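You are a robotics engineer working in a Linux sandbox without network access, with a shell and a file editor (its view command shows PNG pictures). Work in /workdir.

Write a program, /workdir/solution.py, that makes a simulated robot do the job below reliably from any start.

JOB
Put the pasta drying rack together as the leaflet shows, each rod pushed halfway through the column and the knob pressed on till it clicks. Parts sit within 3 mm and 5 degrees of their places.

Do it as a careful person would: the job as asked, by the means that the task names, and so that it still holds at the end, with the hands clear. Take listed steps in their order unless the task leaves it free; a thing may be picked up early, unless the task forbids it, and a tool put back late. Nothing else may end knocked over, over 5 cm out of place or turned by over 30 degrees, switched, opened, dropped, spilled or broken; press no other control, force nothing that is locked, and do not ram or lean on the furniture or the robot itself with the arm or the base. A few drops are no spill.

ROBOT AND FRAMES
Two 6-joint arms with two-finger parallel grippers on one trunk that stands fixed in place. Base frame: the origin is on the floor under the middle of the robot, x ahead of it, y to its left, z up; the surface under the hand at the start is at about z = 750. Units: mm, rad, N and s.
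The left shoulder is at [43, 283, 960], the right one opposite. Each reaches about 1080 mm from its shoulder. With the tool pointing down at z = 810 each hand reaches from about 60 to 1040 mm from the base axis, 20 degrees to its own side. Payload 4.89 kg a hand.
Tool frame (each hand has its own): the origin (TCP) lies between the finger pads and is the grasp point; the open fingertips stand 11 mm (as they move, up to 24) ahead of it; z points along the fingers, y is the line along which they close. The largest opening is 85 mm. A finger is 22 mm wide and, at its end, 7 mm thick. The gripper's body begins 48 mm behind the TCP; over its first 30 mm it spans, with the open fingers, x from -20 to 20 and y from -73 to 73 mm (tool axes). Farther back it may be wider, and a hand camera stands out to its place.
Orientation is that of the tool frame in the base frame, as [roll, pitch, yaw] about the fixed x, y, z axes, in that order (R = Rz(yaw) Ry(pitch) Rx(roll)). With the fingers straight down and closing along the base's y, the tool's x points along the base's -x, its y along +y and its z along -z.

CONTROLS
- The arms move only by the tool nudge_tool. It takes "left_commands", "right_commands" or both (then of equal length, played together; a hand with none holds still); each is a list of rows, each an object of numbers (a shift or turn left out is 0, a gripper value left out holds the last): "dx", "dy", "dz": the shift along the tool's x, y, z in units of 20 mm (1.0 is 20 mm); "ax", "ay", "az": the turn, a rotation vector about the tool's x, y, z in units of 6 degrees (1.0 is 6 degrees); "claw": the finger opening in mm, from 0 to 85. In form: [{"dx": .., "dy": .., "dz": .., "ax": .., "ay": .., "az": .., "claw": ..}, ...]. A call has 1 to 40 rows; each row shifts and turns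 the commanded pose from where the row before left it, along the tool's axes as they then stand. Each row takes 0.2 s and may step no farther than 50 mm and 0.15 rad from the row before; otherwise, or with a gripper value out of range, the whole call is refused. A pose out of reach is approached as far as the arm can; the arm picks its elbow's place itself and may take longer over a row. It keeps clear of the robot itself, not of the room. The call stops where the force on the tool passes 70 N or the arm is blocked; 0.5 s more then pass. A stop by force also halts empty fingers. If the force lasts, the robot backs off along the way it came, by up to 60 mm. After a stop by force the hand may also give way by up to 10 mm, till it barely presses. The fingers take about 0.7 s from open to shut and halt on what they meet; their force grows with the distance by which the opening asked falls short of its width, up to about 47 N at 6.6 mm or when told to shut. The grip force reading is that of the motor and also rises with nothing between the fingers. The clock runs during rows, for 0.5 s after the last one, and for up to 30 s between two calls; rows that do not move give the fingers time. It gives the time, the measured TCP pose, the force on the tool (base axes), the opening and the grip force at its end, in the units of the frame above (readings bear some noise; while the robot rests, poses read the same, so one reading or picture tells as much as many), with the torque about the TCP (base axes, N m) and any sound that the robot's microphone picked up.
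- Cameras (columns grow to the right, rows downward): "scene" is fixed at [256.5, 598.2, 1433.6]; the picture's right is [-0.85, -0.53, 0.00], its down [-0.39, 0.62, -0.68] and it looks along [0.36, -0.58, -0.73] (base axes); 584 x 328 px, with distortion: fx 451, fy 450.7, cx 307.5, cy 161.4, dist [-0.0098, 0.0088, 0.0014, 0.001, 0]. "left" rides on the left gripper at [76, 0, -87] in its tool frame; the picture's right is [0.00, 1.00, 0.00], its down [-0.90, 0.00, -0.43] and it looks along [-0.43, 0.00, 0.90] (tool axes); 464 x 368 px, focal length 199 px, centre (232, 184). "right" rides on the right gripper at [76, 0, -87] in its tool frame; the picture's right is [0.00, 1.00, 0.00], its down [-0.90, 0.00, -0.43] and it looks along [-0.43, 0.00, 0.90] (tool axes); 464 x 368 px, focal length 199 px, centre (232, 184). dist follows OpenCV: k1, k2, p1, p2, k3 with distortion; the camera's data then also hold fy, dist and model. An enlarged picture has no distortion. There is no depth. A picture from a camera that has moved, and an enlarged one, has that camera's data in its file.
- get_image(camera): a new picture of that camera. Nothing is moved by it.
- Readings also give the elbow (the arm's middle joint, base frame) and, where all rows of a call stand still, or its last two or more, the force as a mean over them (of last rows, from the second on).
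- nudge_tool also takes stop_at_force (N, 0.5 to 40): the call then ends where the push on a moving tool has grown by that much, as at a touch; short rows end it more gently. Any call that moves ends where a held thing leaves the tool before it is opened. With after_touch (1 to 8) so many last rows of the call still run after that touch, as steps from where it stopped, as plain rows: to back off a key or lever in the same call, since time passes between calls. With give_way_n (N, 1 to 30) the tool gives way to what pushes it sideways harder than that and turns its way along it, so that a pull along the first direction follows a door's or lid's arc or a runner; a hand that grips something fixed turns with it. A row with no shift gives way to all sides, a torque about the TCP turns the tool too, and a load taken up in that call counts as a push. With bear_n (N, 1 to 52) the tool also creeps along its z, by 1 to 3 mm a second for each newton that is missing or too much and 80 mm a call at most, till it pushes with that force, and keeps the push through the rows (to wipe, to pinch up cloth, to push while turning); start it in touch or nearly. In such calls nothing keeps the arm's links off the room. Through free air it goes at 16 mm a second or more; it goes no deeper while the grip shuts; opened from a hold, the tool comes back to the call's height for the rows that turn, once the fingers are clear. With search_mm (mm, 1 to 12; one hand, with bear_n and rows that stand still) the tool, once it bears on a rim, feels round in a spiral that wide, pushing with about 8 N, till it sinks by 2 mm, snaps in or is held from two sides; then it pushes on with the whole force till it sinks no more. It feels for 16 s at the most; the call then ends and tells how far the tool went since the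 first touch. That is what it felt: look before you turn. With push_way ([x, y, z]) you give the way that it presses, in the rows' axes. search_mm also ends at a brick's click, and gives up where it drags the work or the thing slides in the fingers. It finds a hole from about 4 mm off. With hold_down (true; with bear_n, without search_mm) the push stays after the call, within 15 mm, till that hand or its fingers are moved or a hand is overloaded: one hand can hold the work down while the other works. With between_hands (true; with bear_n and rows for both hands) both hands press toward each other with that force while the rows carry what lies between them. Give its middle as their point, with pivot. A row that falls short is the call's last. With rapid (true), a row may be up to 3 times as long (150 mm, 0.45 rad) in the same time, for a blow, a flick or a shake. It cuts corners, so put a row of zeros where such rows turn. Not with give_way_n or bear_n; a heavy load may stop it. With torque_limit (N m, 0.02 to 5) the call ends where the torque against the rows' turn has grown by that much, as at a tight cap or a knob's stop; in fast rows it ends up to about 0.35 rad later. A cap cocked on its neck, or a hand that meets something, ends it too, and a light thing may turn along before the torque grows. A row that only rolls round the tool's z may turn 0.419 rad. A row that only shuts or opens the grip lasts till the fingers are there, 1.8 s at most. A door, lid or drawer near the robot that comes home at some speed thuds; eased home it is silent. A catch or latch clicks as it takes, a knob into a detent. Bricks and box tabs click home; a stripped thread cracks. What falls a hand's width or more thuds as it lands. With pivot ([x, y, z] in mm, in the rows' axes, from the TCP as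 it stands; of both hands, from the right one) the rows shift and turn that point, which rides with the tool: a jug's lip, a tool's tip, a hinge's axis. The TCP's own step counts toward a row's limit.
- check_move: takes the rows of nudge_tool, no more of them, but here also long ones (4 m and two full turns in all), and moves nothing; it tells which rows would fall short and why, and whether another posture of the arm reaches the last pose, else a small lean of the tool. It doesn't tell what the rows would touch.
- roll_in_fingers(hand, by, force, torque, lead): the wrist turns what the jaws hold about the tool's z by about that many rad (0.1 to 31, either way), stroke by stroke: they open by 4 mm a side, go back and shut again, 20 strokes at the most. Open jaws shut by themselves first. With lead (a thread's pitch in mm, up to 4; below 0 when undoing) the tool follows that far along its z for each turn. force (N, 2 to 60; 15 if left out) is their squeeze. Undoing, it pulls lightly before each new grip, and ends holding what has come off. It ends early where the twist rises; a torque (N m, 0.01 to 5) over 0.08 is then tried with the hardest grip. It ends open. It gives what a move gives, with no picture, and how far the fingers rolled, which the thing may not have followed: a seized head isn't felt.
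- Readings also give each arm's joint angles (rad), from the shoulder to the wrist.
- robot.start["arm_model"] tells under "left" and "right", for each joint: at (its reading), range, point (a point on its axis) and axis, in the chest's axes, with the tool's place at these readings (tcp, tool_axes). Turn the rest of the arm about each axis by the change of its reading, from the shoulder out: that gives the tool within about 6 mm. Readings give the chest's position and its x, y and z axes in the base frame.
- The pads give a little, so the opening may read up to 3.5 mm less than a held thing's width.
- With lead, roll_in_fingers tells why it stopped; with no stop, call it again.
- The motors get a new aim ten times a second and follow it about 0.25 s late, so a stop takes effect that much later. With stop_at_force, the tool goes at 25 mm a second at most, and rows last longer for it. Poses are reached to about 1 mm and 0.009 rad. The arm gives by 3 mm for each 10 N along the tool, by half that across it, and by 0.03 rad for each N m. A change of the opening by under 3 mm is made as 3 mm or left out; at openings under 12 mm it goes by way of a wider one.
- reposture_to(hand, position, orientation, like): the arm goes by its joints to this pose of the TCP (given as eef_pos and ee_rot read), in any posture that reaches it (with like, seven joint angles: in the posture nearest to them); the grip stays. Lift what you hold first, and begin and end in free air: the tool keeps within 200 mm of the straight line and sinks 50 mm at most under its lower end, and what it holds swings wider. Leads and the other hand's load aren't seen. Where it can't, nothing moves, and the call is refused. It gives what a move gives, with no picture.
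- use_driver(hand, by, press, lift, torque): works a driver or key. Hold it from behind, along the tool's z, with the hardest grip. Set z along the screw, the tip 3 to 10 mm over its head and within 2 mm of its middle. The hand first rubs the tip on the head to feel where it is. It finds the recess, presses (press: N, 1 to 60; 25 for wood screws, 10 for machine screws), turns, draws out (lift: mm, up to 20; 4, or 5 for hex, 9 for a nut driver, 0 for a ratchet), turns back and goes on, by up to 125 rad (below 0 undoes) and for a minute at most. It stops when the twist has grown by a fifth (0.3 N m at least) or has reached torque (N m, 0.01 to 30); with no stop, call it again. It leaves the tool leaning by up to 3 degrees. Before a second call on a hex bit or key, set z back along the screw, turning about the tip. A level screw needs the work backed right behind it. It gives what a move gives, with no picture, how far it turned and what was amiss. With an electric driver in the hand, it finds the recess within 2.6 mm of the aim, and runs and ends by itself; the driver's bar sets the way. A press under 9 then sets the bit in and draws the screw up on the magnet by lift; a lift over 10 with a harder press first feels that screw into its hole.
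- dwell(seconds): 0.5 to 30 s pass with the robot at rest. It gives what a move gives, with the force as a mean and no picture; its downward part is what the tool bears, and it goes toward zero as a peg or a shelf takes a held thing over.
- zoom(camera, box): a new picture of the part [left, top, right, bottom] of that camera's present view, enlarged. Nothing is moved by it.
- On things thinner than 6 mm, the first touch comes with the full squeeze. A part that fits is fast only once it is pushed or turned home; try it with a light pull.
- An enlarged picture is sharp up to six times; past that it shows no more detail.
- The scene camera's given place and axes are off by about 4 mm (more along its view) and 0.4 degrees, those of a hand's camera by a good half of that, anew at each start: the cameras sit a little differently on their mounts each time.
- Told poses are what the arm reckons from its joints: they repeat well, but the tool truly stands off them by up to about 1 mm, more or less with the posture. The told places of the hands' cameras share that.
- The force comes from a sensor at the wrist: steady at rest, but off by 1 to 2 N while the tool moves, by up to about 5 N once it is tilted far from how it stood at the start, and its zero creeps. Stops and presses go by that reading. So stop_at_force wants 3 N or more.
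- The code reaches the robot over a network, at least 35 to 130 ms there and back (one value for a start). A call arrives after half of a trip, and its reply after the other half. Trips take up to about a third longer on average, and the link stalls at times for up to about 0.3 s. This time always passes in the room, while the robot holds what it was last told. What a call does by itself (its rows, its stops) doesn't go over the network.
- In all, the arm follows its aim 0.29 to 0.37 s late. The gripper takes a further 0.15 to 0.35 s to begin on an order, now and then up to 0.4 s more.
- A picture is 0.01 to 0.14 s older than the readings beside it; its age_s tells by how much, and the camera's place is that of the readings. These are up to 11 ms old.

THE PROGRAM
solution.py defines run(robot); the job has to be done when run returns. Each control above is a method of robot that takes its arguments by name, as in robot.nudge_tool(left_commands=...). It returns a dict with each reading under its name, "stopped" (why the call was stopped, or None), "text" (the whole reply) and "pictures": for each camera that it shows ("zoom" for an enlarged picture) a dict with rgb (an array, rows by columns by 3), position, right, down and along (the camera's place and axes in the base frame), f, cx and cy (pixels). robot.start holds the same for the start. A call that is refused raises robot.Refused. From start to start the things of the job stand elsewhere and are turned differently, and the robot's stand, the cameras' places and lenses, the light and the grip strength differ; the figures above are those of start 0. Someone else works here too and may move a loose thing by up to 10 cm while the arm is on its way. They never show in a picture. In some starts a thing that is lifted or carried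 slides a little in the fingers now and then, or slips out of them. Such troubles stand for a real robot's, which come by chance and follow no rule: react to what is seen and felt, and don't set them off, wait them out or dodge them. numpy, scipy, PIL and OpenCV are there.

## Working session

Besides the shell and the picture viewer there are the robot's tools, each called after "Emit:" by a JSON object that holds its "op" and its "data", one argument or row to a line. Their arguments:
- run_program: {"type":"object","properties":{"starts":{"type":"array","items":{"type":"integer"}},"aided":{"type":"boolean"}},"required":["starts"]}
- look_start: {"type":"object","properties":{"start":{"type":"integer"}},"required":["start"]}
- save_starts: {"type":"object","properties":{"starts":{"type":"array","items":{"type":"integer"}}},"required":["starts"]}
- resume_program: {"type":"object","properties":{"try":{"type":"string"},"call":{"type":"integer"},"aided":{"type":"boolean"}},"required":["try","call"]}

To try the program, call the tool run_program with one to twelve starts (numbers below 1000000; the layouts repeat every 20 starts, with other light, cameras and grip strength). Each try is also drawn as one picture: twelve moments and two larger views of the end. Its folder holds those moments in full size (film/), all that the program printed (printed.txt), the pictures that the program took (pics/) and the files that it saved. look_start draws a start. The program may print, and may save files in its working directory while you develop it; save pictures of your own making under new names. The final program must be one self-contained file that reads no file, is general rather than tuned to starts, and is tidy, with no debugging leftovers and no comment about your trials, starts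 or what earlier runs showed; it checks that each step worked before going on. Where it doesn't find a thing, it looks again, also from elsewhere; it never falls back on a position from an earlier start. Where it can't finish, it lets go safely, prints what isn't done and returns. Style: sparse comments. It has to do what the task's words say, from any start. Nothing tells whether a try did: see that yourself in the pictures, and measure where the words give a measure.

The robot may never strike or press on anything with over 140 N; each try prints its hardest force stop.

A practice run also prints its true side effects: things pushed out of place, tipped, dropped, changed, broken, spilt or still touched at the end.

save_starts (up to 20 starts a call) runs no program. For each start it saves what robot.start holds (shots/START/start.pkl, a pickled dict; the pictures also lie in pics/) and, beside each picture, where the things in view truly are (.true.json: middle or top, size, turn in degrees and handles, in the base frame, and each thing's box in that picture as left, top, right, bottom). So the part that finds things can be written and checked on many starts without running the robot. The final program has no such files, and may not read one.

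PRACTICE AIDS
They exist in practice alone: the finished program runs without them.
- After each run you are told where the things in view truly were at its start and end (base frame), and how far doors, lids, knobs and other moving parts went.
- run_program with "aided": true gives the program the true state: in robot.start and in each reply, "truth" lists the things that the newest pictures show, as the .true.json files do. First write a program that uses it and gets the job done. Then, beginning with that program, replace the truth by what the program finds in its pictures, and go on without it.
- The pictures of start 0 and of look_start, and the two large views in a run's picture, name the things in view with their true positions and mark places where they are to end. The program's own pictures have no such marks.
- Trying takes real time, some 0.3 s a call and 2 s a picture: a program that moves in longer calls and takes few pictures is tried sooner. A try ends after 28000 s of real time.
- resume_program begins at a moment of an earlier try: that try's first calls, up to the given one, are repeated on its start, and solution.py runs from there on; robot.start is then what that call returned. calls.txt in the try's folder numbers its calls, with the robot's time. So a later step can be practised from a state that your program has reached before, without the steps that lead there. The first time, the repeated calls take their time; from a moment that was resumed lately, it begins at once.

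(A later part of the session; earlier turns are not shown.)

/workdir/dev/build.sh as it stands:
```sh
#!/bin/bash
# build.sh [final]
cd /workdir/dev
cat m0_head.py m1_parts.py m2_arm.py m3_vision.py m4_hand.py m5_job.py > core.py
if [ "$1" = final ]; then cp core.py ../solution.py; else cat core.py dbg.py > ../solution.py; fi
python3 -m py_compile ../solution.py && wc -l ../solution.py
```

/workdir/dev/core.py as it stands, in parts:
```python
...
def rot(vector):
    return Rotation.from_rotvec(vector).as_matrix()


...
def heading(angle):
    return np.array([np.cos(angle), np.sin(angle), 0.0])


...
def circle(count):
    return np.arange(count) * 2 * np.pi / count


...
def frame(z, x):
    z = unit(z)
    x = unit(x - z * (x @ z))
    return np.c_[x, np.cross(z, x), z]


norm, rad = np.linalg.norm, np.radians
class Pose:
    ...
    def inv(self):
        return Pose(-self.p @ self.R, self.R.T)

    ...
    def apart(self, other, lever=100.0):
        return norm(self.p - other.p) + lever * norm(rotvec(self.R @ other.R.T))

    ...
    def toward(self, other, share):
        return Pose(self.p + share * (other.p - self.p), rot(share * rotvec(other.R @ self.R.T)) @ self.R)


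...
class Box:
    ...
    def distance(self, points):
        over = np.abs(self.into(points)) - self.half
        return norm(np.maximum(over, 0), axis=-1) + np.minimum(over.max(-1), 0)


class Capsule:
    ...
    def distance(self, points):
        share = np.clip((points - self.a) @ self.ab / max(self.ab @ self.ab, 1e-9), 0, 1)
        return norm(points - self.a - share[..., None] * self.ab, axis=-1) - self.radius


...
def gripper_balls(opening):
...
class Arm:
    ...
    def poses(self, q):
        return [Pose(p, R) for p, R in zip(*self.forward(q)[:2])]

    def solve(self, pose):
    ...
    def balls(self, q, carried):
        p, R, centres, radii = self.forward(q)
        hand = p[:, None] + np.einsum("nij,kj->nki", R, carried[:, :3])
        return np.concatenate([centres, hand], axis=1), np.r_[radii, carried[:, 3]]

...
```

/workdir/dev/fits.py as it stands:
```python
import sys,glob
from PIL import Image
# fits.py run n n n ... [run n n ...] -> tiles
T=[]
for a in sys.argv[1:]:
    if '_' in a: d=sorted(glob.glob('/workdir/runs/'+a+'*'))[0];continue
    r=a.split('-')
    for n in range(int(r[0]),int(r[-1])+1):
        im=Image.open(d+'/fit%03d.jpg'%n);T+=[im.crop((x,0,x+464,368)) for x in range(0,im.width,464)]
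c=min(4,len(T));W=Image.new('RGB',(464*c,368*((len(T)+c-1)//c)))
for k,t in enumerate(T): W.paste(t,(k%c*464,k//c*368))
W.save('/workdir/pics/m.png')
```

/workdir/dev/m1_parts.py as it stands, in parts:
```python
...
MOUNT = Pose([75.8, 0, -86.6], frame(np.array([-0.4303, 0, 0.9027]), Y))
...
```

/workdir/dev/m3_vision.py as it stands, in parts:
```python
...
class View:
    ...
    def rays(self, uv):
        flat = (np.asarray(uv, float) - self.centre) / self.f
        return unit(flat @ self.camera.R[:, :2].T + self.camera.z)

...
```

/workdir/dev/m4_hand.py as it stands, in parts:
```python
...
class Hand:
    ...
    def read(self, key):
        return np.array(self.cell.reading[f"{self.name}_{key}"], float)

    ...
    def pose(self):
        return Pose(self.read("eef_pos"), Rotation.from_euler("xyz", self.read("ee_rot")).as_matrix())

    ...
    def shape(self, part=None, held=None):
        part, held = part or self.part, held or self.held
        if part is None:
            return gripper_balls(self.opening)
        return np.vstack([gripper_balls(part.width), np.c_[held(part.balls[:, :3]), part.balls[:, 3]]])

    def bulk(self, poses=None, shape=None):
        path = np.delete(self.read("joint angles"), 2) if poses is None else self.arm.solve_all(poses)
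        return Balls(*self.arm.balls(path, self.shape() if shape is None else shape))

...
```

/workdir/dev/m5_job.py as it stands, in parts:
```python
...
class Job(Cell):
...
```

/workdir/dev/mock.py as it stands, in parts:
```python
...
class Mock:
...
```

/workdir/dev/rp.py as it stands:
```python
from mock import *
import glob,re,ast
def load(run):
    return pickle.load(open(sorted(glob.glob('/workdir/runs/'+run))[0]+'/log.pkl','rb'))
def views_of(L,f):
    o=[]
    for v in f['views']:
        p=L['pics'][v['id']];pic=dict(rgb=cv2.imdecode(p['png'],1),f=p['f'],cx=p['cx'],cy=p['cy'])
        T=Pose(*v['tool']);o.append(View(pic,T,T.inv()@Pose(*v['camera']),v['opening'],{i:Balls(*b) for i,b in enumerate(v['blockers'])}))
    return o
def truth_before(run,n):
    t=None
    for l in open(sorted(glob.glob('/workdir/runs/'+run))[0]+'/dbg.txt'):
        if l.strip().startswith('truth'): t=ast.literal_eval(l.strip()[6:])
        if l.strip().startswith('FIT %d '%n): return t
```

```bash
cd /workdir/dev && grep -n "" ../runs/015_start58/dbg.txt | sed -n '/FIT 1 /p;/FIT 2 /p;/FIT 9 /,/TROUBLE/p' | cut -c1-170; echo; grep -n "" ../runs/015_start45/dbg.txt | sed -n '/:7[0-9] t=/,/:99 t=/p' | cut -c1-230 | head -50; sed -n '82p;98p' ../runs/015_start45/calls.txt | cut -c1-600
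```

```text
3:  FIT 1 calibrate<survey<attempt gripper q=0.93 d [-0.6 -1.4 -1.1 -0.   0.1 -0.3] at [ 77.6  -0.6 -87. ] z [-0.431, 0.002, 0.902]
6:  FIT 2 calibrate<survey<attempt gripper q=0.89 d [-0.5  1.8  2.4  0.   0.1  0.2] at [ 73.1  -0.5 -85.2] z [-0.43, 0.002, 0.903]
25:  FIT 9 measure_held<insert_column<stand_column column q=0.66 d [2.5 0.1 4.3 1.3 0.  0.9] at [771.  119.5 825.1] z [0.001, -0.003, 1.0]
26:  FIT 10 insert_column<stand_column<attempt foot q=0.99 d [-0.   0.1 -0.   0.   0.  -0. ] at [769.4 117.3 774. ] z [-0.0, -0.0, 1.0]
27:27 t=59 L slide<insert_column<stand_column n=5 [763.4, 114.4, 895.5] F [-0.2, 0.4, -1.5] w 33.2   
28:28 t=60 L slide<bring<insert_column n=3 [764.1, 113.7, 895.5] F [-0.3, 0.6, -1.2] w 33.2   
29:29 t=64 L slide<insert_column<stand_column n=18 [764.3, 113.8, 866.4] F [0.0, 0.2, 1.9] w 33.2  STOP stopped in row 17 (left hand): the force on the tool changed by as
30:30 t=66 L claw<release<insert_column n=3 [764.3, 113.9, 866.4] F [-0.1, 0.2, 1.0] w 51.9   
31:31 t=68 L slide<release<insert_column n=8 [719.2, 87.7, 895.8] F [-0.4, 0.0, -0.2] w 51.9   
32:32 t=72 R travel<peer<inspect n=15 [820.7, -89.9, 1011.1] F [1.7, 2.8, 0.4] w 85.1   
33:  FIT 11 seated<inspect<stand_column column q=0.83 d [-0.2 -3.1 -3.1 -0.4  0.2 -0.3] at [766.3 116.6 770.9] z [0.008, -0.001, 1.0]
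34:34 t=76 R travel<peer<inspect n=14 [705.9, 41.2, 1120.9] F [0.6, -1.5, 0.1] w 85.1   
35:  FIT 12 seated<inspect<stand_column column q=0.69 d [ 2.2 -1.4 -3.2 -0.2 -0.2  0.4] at [768.7 114.7 770.8] z [0.002, 0.004, 1.0]
36:36 t=81 R travel<peer<inspect n=20 [769.2, -88.3, 1024.4] F [0.9, 1.7, 0.4] w 85.1   
37:  FIT 13 seated<inspect<stand_column column q=0.88 d [ 0.1 -1.5 -3.3 -0.4  0.1 -0.7] at [768.  116.7 770.7] z [0.007, 0.0, 1.0]
38:  TROUBLE ('the column is not in its place',) inspect<stand_column<attempt

71:70 t=149 R claw<shift_rod<centre_rod n=3 [474.8, 15.4, 1075.9] F [-0.2, -1.5, -0.1] w 27.5   
72:71 t=152 R travel<shift_rod<centre_rod n=14 [615.2, -162.1, 976.6] F [-0.6, -1.0, 0.8] w 27.5   
73:  FIT 21 shift_rod<centre_rod<thread_rod r q=0.97 d [-0.3  0.1  0.  -0.7 -0.   0. ] at [646.8 -10.6 913.7] z [-0.224, -0.975, -0.001]
74:73 t=154 R slide<shift_rod<centre_rod n=5 [616.5, -147.9, 950.2] F [-0.5, -1.4, 1.0] w 27.5   
75:74 t=156 R slide<shift_rod<centre_rod n=8 [618.5, -133.6, 923.9] F [-0.9, -1.2, 0.7] w 27.5   
76:75 t=158 R claw<shift_rod<centre_rod n=3 [618.4, -133.6, 924.0] F [-0.9, -1.2, 0.8] w 9.5   
77:76 t=160 R slide<shift_rod<centre_rod n=3 [619.7, -131.0, 923.9] F [-1.4, -2.0, 1.3] w 9.5   
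78:77 t=162 R claw<release<shift_rod n=3 [619.6, -131.0, 923.9] F [-1.5, -1.8, 1.2] w 28.0   
79:78 t=164 R slide<release<shift_rod n=7 [612.8, -158.3, 976.2] F [-0.8, -1.4, 0.8] w 28.0   
80:79 t=167 R travel<peer<inspect n=14 [474.1, 15.0, 1075.6] F [0.0, -1.2, 0.7] w 28.0   
81:80 t=169 R claw<peer<inspect n=3 [474.0, 15.0, 1075.7] F [0.2, -1.0, 0.5] w 85.2   
82:  FIT 22 rod_offset<inspect<centre_rod column q=0.94 d [-1.1  0.1 -0.3 -0.   0.  -0.5] at [648.4  -8.6 773.7] z [-0.001, -0.0, 1.0]
83:  FIT 23 rod_offset<inspect<centre_rod r q=0.97 d [-0.1  0.4  0.   0.1 -0.1 -0. ] at [648.   -8.4 913.6] z [-0.219, -0.976, -0.002]
84:  OFFSET 1 -0.0  inspect<centre_rod<thread_rod
85:82 t=172 R travel<peer<send_to_look n=15 [667.7, -67.8, 1081.9] F [-0.1, 0.9, -0.3] w 85.2 Fo [-5.3, 4.6, 14.2] STOP stopped in row 11 (left hand): the force on the tool passed its limit at 86 N (the readings are from after the
86:  TROUBLE ('the right arm did not get through',) travel<peer<send_to_look
87:83 t=175 R travel<peer<send_to_look n=10 [717.5, -221.6, 1095.3] F [-0.4, 0.0, 0.0] w 85.2 Fo [-4.1, 2.8, 7.7]  
88:  FIT 24 study_rod<locate<fetch_rod rod q=0.99 d [-0.4  0.7 -0.  -0.5 -0.   0. ] at [ 716.6 -249.6  774.6] z [0.999, 0.043, -0.0]
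89:86 t=178 R claw<take<fetch_rod n=3 [717.0, -221.3, 1095.7] F [-0.5, -0.1, 0.2] w 27.5 Fo [-4.3, 2.6, 7.6]  
90:87 t=182 R travel<take<fetch_rod n=19 [620.0, -253.2, 837.7] F [0.2, -0.9, 0.3] w 27.5 Fo [-3.7, 2.6, 7.3]  
91:  FIT 25 take<fetch_rod<insert_rod rod q=0.88 d [0.2 0.1 0.3 0.  0.1 0. ] at [ 716.8 -249.5  774.9] z [0.999, 0.043, -0.001]
92:  SUP take<fetch_rod<insert_rod rod q=0.75
93:89 t=184 R slide<take<fetch_rod n=4 [630.5, -253.0, 820.3] F [0.2, -0.8, 0.4] w 27.5 Fo [-3.9, 2.5, 6.9]  
94:90 t=187 R slide<take<fetch_rod n=10 [650.8, -252.2, 787.0] F [0.0, -0.9, -0.1] w 27.5 Fo [-4.1, 2.4, 6.9]  
95:91 t=189 R claw<take<fetch_rod n=3 [650.6, -252.5, 787.2] F [0.4, -2.4, 0.8] w 9.5 Fo [-4.0, 2.5, 7.2]  
96:92 t=191 R slide<take<fetch_rod n=9 [649.6, -251.9, 841.2] F [-0.1, -1.0, -0.2] w 9.5 Fo [-3.8, 2.3, 6.7]  
97:93 t=198 R travel<insert_rod<thread_rod n=28 [729.8, -267.5, 946.5] F [-1.5, -1.7, 1.5] w 9.5 Fo [-3.7, 2.2, 6.5]  
98:  FIT 26 measure_held<insert_rod<thread_rod rod q=0.80 d [-0.3 -0.3  0.7  0.1 -0.2  0.2] at [ 710.1 -203.6  934. ] z [-0.296, 0.955, 0.003]
99:  FIT 27 measure_held<insert_rod<thread_rod rod q=0.83 d [ 0.   0.1 -0.3 -0.   0.  -0.1] at [ 710.  -203.8  934.2] z [-0.297, 0.955, 0.003]
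100:  FIT 28 insert_rod<thread_rod<attempt column q=0.03 d [ 1.1  4.5 -0.5  0.2 -0.   0. ] at [651.8  -7.2 775.1] z [0.0, 0.0, 1.0]
101:  TROUBLE ('the hole is not where it should be',) insert_rod<thread_rod<attempt
102:96 t=201 L claw<unsteady<back_out n=3 [664.4, -8.8, 1041.6] F [-1.5, 1.2, 0.0] w 50.0   
103:97 t=203 L slide<unsteady<back_out n=8 [680.1, 20.5, 1088.8] F [-0.9, 0.6, -0.2] w 50.0   
104:98 t=205 L travel<steady<with_pinch n=6 [680.1, 20.4, 1088.8] F [-0.8, 0.7, -0.2] w 50.0   
105:  TROUBLE ('the left arm did not get through',) travel<steady<with_pinch
106:99 t=212 R travel<set_down<put_back n=29 [649.8, -251.3, 842.0] F [-0.2, -1.5, 0.4] w 9.5   
82 172.2 s nudge_tool
98 205.1 s nudge_tool
```

```bash
cd /workdir/dev && python3 fits.py 015_start58 11-13 015_start45 25-28 58-60 64-65
```

```text
(no output)
```

View /workdir/pics/m.png

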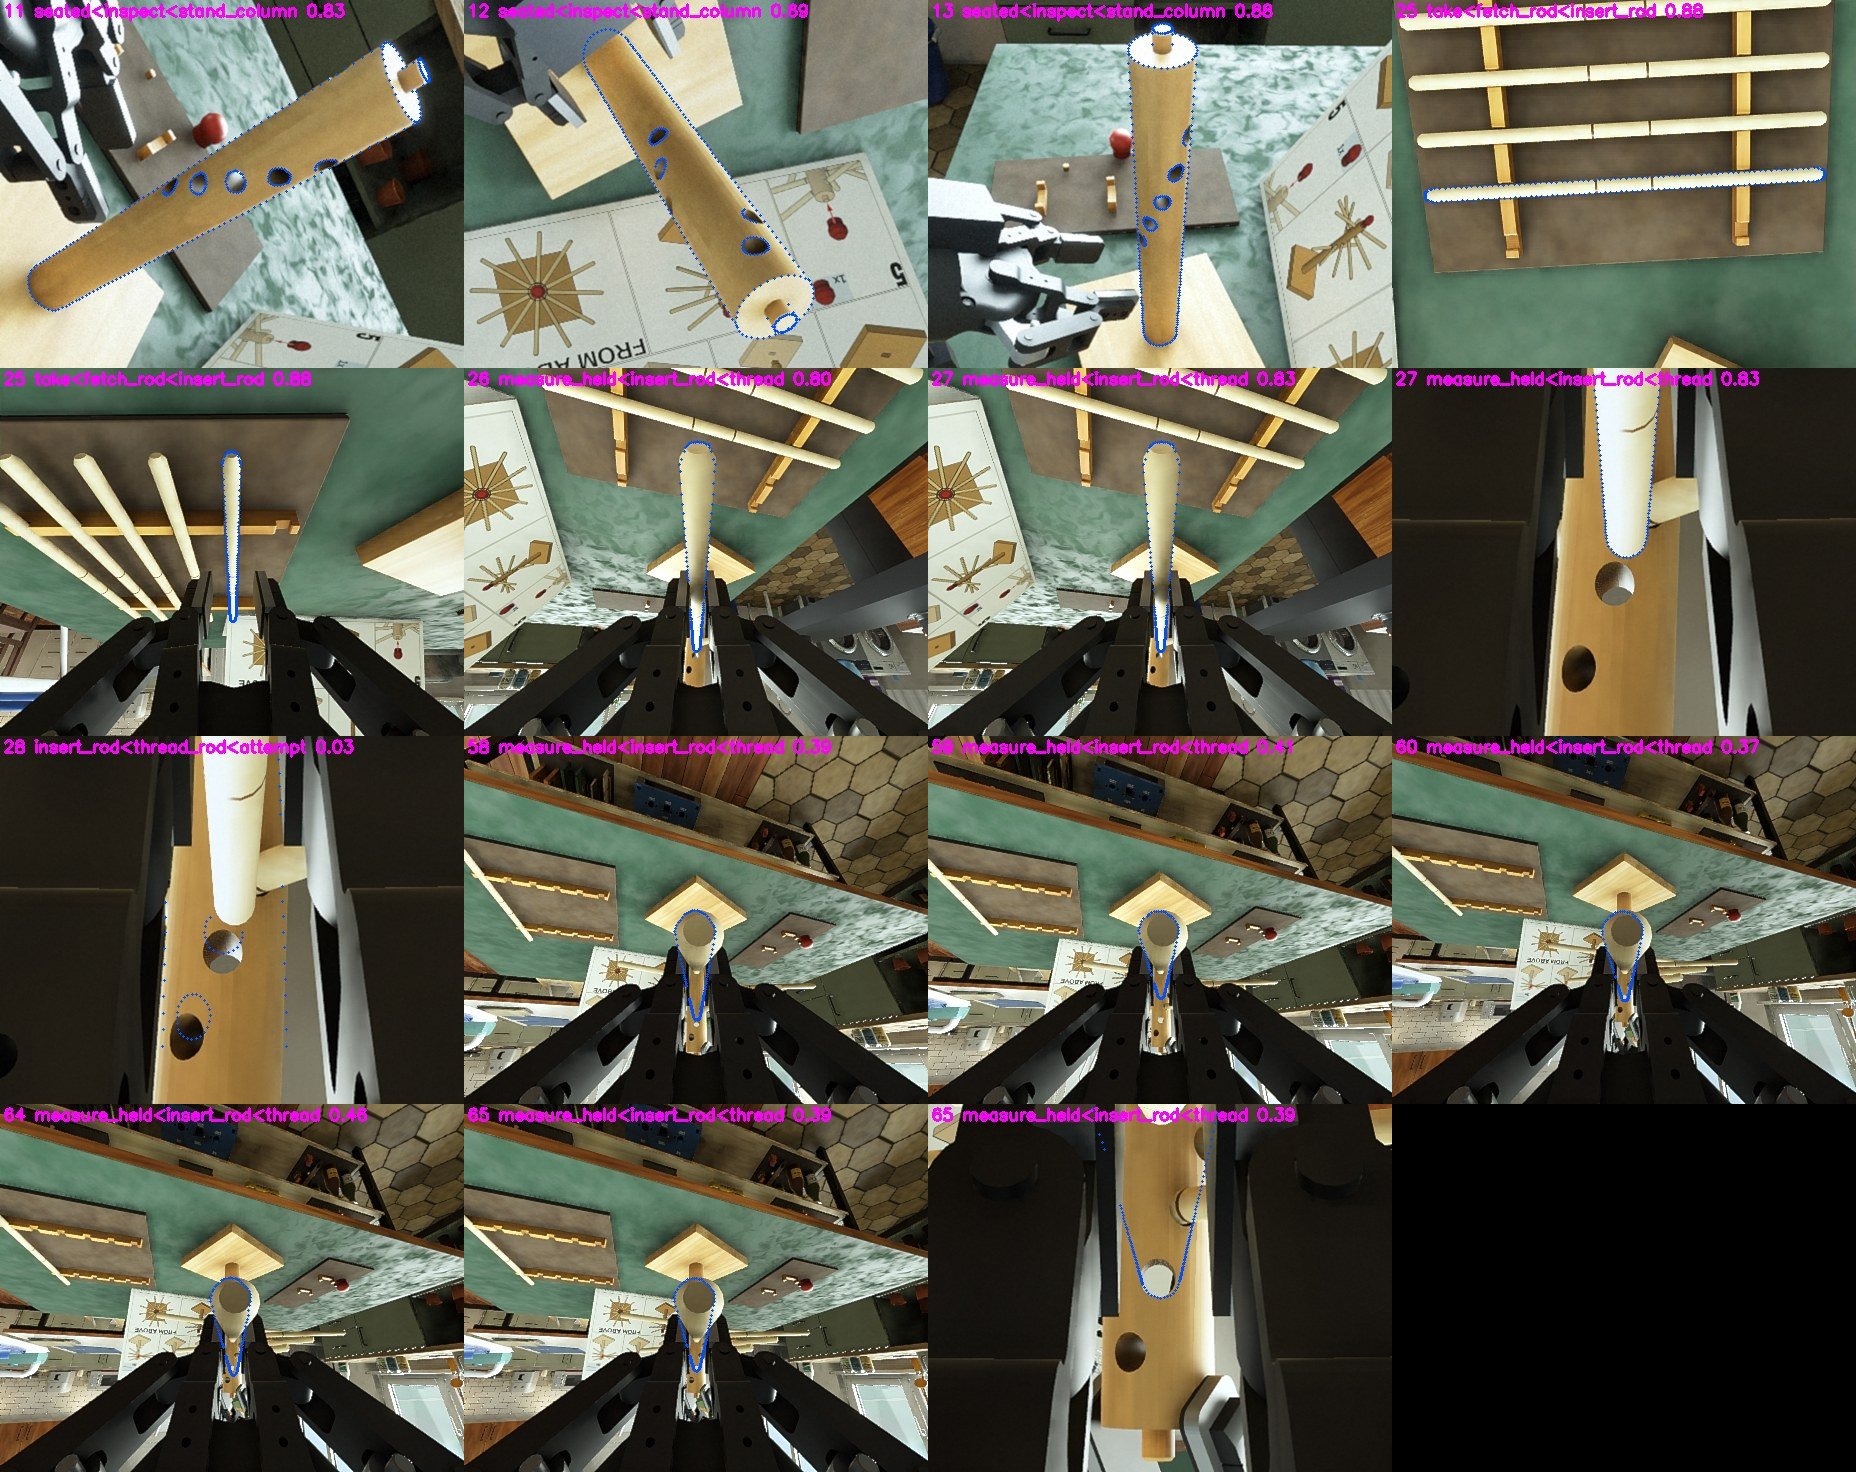

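```bash
cd /workdir/dev && cat > peek.py <<'E'
import pickle
def run(robot):
    s={k:v for k,v in robot.start.items() if k!='pictures'}
    pickle.dump(s,open('state.pkl','wb'))
    print(s.get('stopped'))
    for c in ('scene','left','right'): robot.get_image(camera=c)
E
cp peek.py ../solution.py; grep -n "" ../runs/015_start45/dbg.txt | sed -n '/:20[89] t=/,/:23[0-3] t=/p' | cut -c1-200 | head -40
```

```text
226:209 t=454 R claw<take<fetch_rod n=3 [718.2, -388.6, 1095.0] F [0.0, -0.9, 0.8] w 28.0   
227:210 t=458 R travel<take<fetch_rod n=20 [624.1, -372.9, 836.5] F [0.7, -1.6, 0.5] w 28.0   
228:  FIT 57 take<fetch_rod<insert_rod rod q=0.99 d [ 0.3 -0.1  0.5 -0.  -0.   0. ] at [ 721.6 -368.9  774.9] z [0.999, 0.041, 0.0]
229:  SUP take<fetch_rod<insert_rod rod q=0.97
230:212 t=460 R slide<take<fetch_rod n=4 [634.1, -372.8, 819.7] F [0.1, -1.5, 0.4] w 28.0   
231:213 t=463 R slide<take<fetch_rod n=10 [655.7, -371.7, 785.5] F [-0.1, -1.6, 0.8] w 28.0   
232:214 t=465 R claw<take<fetch_rod n=3 [655.6, -371.7, 785.5] F [-0.3, -1.6, 1.1] w 9.5   
233:215 t=467 R slide<take<fetch_rod n=9 [655.4, -371.6, 840.1] F [-0.2, -1.8, 0.2] w 9.5   
234:216 t=473 R travel<insert_rod<thread_rod n=24 [380.7, -94.3, 1002.9] F [0.5, -1.9, 0.1] w 9.5   
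235:  FIT 58 measure_held<insert_rod<thread_rod rod q=0.39 d [-17.6  -0.6  -8.2  -0.1   5.   -0.1] at [ 453.7  -69.9 1002.6] z [0.942, 0.324, -0.092]
236:218 t=475 R travel<insert_rod<thread_rod n=7 [370.6, -96.9, 986.1] F [0.7, -1.7, 0.7] w 9.5   
237:  FIT 59 measure_held<insert_rod<thread_rod rod q=0.41 d [ 6.1  0.1  5.3 -0.   5.8 -0.1] at [442.8 -72.9 977.5] z [0.941, 0.321, -0.106]
238:220 t=478 R travel<insert_rod<thread_rod n=7 [370.4, -96.9, 993.1] F [0.9, -2.2, 0.6] w 9.5   
239:  FIT 60 measure_held<insert_rod<thread_rod rod q=0.37 d [-0.3 -0.1 -1.2 -0.  -0.6  0. ] at [442.4 -73.1 994.4] z [0.947, 0.322, 0.011]
240:  FIT 61 measure_held<insert_rod<thread_rod rod q=0.46 d [ 0.2 -0.1 -0.1  0.   0.1  0. ] at [442.3 -73.2 994.3] z [0.947, 0.321, 0.009]
241:  FIT 62 insert_rod<thread_rod<attempt column q=0.92 d [-0.1  0.3 -0.5 -0.2 -0.   0. ] at [639.   -6.8 773.9] z [0.0, 0.0, 1.0]
242:223 t=480 R slide<insert_rod<thread_rod n=5 [402.6, -85.5, 991.6] F [0.1, -1.7, 1.0] w 9.5   
243:224 t=481 R slide<bring<insert_rod n=3 [404.1, -86.4, 993.8] F [-0.1, -2.1, 0.3] w 9.5   
244:225 t=482 R slide<bring<insert_rod n=3 [402.8, -86.6, 993.7] F [0.2, -1.4, 0.7] w 9.5   
245:226 t=484 R slide<bring<insert_rod n=3 [402.6, -85.6, 992.5] F [-0.1, -1.7, 0.3] w 9.5   
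246:227 t=486 R slide<insert_rod<thread_rod n=12 [420.9, -79.7, 993.6] F [0.4, -1.9, 0.2] w 9.5  STOP stopped in row 6 (right hand): the force on the tool changed by as much as was asked; the commande
247:228 t=489 R slide<insert_rod<thread_rod n=13 [369.9, -97.2, 992.7] F [0.6, -1.9, 0.8] w 9.5   
248:  TROUBLE ('the rod does not slide through',) insert_rod<thread_rod<attempt
249:229 t=491 L claw<unsteady<back_out n=3 [646.1, 1.1, 1043.4] F [-0.6, 1.5, 0.9] w 50.5   
250:230 t=493 L slide<unsteady<back_out n=8 [666.4, 29.4, 1093.3] F [-1.5, 0.4, 0.3] w 50.5   
```

Emit:
{"op": "resume_program", "data": {
  "try": "015_start45",
  "call": 82
}}

```text
start 45: the program ran to its end; ended at 173 s after 3 calls; force stops 1, the hardest at 86 N; side effects: drier column is still touched; picture: runs/016_start45/film.png
truly, at the start (base frame, mm): pasta rack foot middle [647.0, -9.0, 762.0], turned -26.0 degrees; rack column middle [728.0, 262.0, 783.0], turned -92.0 degrees; drying rod middle [715.0, -210.0, 775.0], turned 2.0 degrees; drying rod middle [716.0, -250.0, 775.0], turned 2.0 degrees; drying rod middle [718.0, -290.0, 775.0], turned 2.0 degrees; drying rod middle [720.0, -330.0, 775.0], turned 2.0 degrees; drying rod middle [722.0, -370.0, 775.0], turned 2.0 degrees; drying rod middle [723.0, -410.0, 775.0], turned 2.0 degrees; rack knob middle [645.0, 323.0, 774.0], turned -117.0 degrees; rod board middle [719.0, -310.0, 763.0], turned -88.0 degrees; column board middle [729.0, 279.0, 762.0], turned -92.0 degrees
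truly, at the end (base frame, mm): pasta rack foot middle [639.0, -7.0, 762.0], turned -26.0 degrees; rack column middle [650.0, -11.0, 906.0], turned 154.0 degrees; drying rod middle [652.0, -11.0, 921.0], turned 78.0 degrees; drying rod middle [716.0, -250.0, 775.0], turned 2.0 degrees; drying rod middle [718.0, -290.0, 775.0], turned 2.0 degrees; drying rod middle [720.0, -330.0, 775.0], turned 2.0 degrees; drying rod middle [721.0, -370.0, 775.0], turned 2.0 degrees; drying rod middle [723.0, -410.0, 775.0], turned 2.0 degrees; rack knob middle [645.0, 323.0, 774.0], turned -117.0 degrees; pasta rack leaflet middle [1014.0, -48.0, 883.0], turned -93.0 degrees; rod board middle [719.0, -310.0, 763.0], turned -88.0 degrees; column board middle [729.0, 279.0, 762.0], turned -92.0 degrees
stopped in row 11 (left hand): the force on the tool passed its limit at 86 N (the readings are from after the stop) (hand on the other arm); the commanded pose is now the measured one
```

```bash
cd /workdir/dev && ls ../runs/016_start45/pics; cat > o6.py <<'E'
from rp import *
from PIL import Image
st=pickle.load(open('../runs/016_start45/state.pkl','rb'));m=Mock(5);job=Job(m);job.reading={**job.reading,**st}
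L=load('015_start45');T=Pose(*L['fits'][22]['views'][0]['tool'])
R,Lh=job.right,job.left
print(R.read('joint angles'),Lh.read('joint angles'),R.arm.solve(T))
a,b=R.bulk(),Lh.bulk();d=b.distance(a.centres)-a.radii;i=d.argmin();print(d.min(),i,a.centres[i],R.pose.inv()(a.centres[i]))
d=a.distance(b.centres)-b.radii;i=d.argmin();print(i,Lh.pose.inv()(b.centres[i]))
for t in np.linspace(0,1.6,9):
    a2=R.bulk([T.toward(R.pose,t)]);d=b.distance(a2.centres)-a2.radii;print(t,d.min().round(),d.argmin())
ims=[]
for f in sorted(glob.glob('../runs/016_start45/pics/*.png'))[-3:]:
    p=json.load(open(f[:-3]+'json'));im=np.array(Image.open(f).convert('RGB'));ims.append(cv2.resize(im,(im.shape[1]*480//im.shape[0],480)))
Image.fromarray(np.hstack(ims)).save('../pics/m.png')
E
python3 o6.py
```

```text
106_scene.json
106_scene.png
107_left.json
107_left.png
108_right.json
108_right.png
[ 0.45  0.42  0.    1.31  1.91  1.91 -1.12] [ 0.26  0.58  0.    1.13  1.58  1.01 -1.62] [ 0.82  0.16  1.96  2.77  2.19 -0.38]
37.14919432048865 47 [ 628.31  -39.05 1202.71] [   0.87   -0.17 -130.38]
47 [  -0.16    0.38 -128.4 ]
0.0 106.0 52
0.2 74.0 33
0.4 48.0 33
0.6000000000000001 40.0 33
0.8 43.0 33
1.0 36.0 47
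1.2000000000000002 25.0 47
1.4000000000000001 34.0 47
1.6 47.0 52
```

View /workdir/pics/m.png

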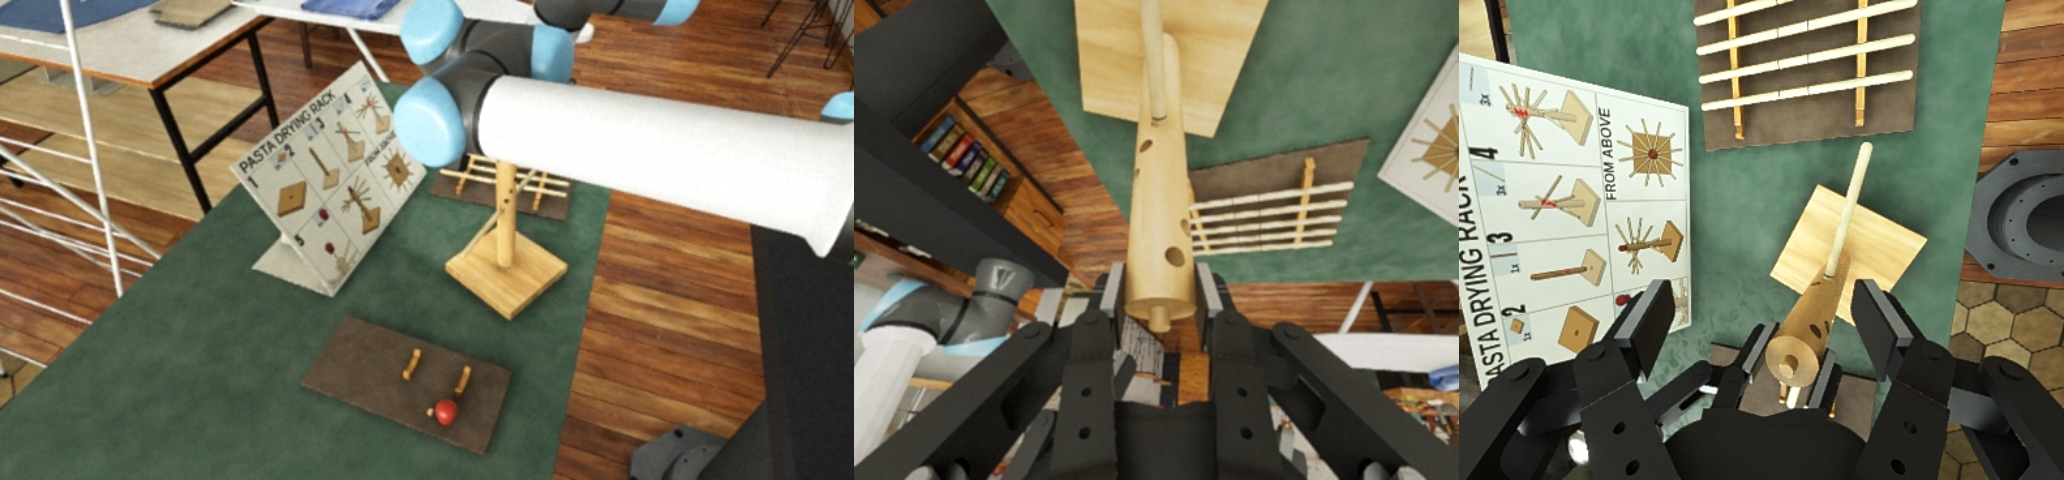

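```bash
cd /workdir/dev && ./build.sh && grep " L " ../runs/015_start45/dbg.txt | awk '$1<82' | tail -2 | cut -c1-140; cat > o7.py <<'E'
from rp import *
st=pickle.load(open('../runs/016_start45/state.pkl','rb'));m=Mock(5);job=Job(m);job.reading={**job.reading,**st}
L=load('015_start45');T=Pose(*L['fits'][22]['views'][0]['tool']);G=Pose(*L['fits'][23]['views'][0]['tool'])
R,Lh=job.right,job.left
print('left now',Lh.pose.p,Lh.pose.z,Lh.pose.x,'goal',G.p,R.arm.solve(G),'now',R.pose.p,R.arm.solve(R.pose))
eye=G(MOUNT.p);b=Lh.bulk()
for spin in circle(8):
    Rm=frame(-Z,heading(spin))@rot(Y*rad(10));P=Pose(eye-Rm@MOUNT.p,Rm);q1=R.arm.solve(P)
    if q1 is None: continue
    path=np.linspace(R.arm.solve(T),q1,21);ps=R.arm.poses(path)
    c,r=R.arm.balls(path,gripper_balls(85));d=b.distance(c)-r
    print(round(np.degrees(spin)),q1,'nearest to stop %.0f'%min(p.apart(R.pose) for p in ps),'gap',d.min().round(),np.unravel_index(d.argmin(),d.shape))
E
python3 o7.py; ls ../runs/016_start45/film
```

```text
1677 ../solution.py
55 t=116 L slide<steady<with_pinch n=8 [649.3, -1.6, 1045.1] F [-0.8, 1.4, 0.7] w 50.0   
56 t=118 L claw<steady<with_pinch n=3 [649.3, -1.5, 1045.2] F [-1.1, 1.1, 3.4] w 33.2   
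left now [ 665.1   -7.4 1042.2] [-0.24 -0.48 -0.84] [ 0.2   0.82 -0.53] goal [ 717.5 -221.6 1095.3] [ 0.16  0.48  1.09  1.54  1.74 -1.4 ] now [ 667.5  -67.7 1081.7] [ 0.45  0.42  1.31  1.91  1.91 -1.12]
45 [-0.12  0.2   1.5   1.82  1.43  2.25] nearest to stop 254 gap 37.0 (np.int64(8), np.int64(28))
90 [-0.15  0.37  1.25  1.6   1.4   1.42] nearest to stop 207 gap 21.0 (np.int64(8), np.int64(28))
135 [-0.09  0.57  0.92  1.36  1.46  0.69] nearest to stop 151 gap 3.0 (np.int64(8), np.int64(28))
180 [0.01 0.7  0.69 1.22 1.57 0.01] nearest to stop 109 gap -7.0 (np.int64(8), np.int64(22))
225 [ 0.1   0.66  0.79  1.31  1.68 -0.67] nearest to stop 71 gap 7.0 (np.int64(9), np.int64(22))
270 [ 0.16  0.48  1.1   1.55  1.74 -1.41] nearest to stop 46 gap 36.0 (np.int64(6), np.int64(33))
315 [ 0.13  0.28  1.4   1.79  1.71 -2.24] nearest to stop 86 gap 47.0 (np.int64(6), np.int64(33))
00_0s.png
01_12s.png
02_27s.png
03_52s.png
04_64s.png
05_80s.png
06_96s.png
07_111s.png
08_125s.png
09_149s.png
10_167s.png
11_173s.png
```

```bash
cd /workdir/dev && cat > o8.py <<'E'
from rp import *
from PIL import Image
L=load('014_start4');ims=[]
for n in (21,53,87,90,109,117):
    v=views_of(L,L['fits'][n-1])[0];im=cv2.resize(np.clip(v.rgb**.6*9.2,0,255).astype(np.uint8),None,fx=1.4,fy=1.4)
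    b=list(v.blockers.values())[-1]
    m=np.zeros(im.shape[:2],np.uint8)
    uv=np.stack(np.meshgrid(np.arange(im.shape[1]),np.arange(im.shape[0])),-1)/1.4;rays=v.rays(uv)
    for c,r in zip(b.centres-v.camera.p,b.radii):
        t=rays@c;m[(t>0)&(c@c-t*t<r*r)]=1
    cv2.drawContours(im,cv2.findContours(m,cv2.RETR_LIST,1)[0],-1,(255,0,255),1);ims.append(im)
Image.fromarray(np.vstack([np.hstack(ims[:3]),np.hstack(ims[3:])])).save('../pics/m.png')
E
python3 o8.py
```

```text
(no output)
```

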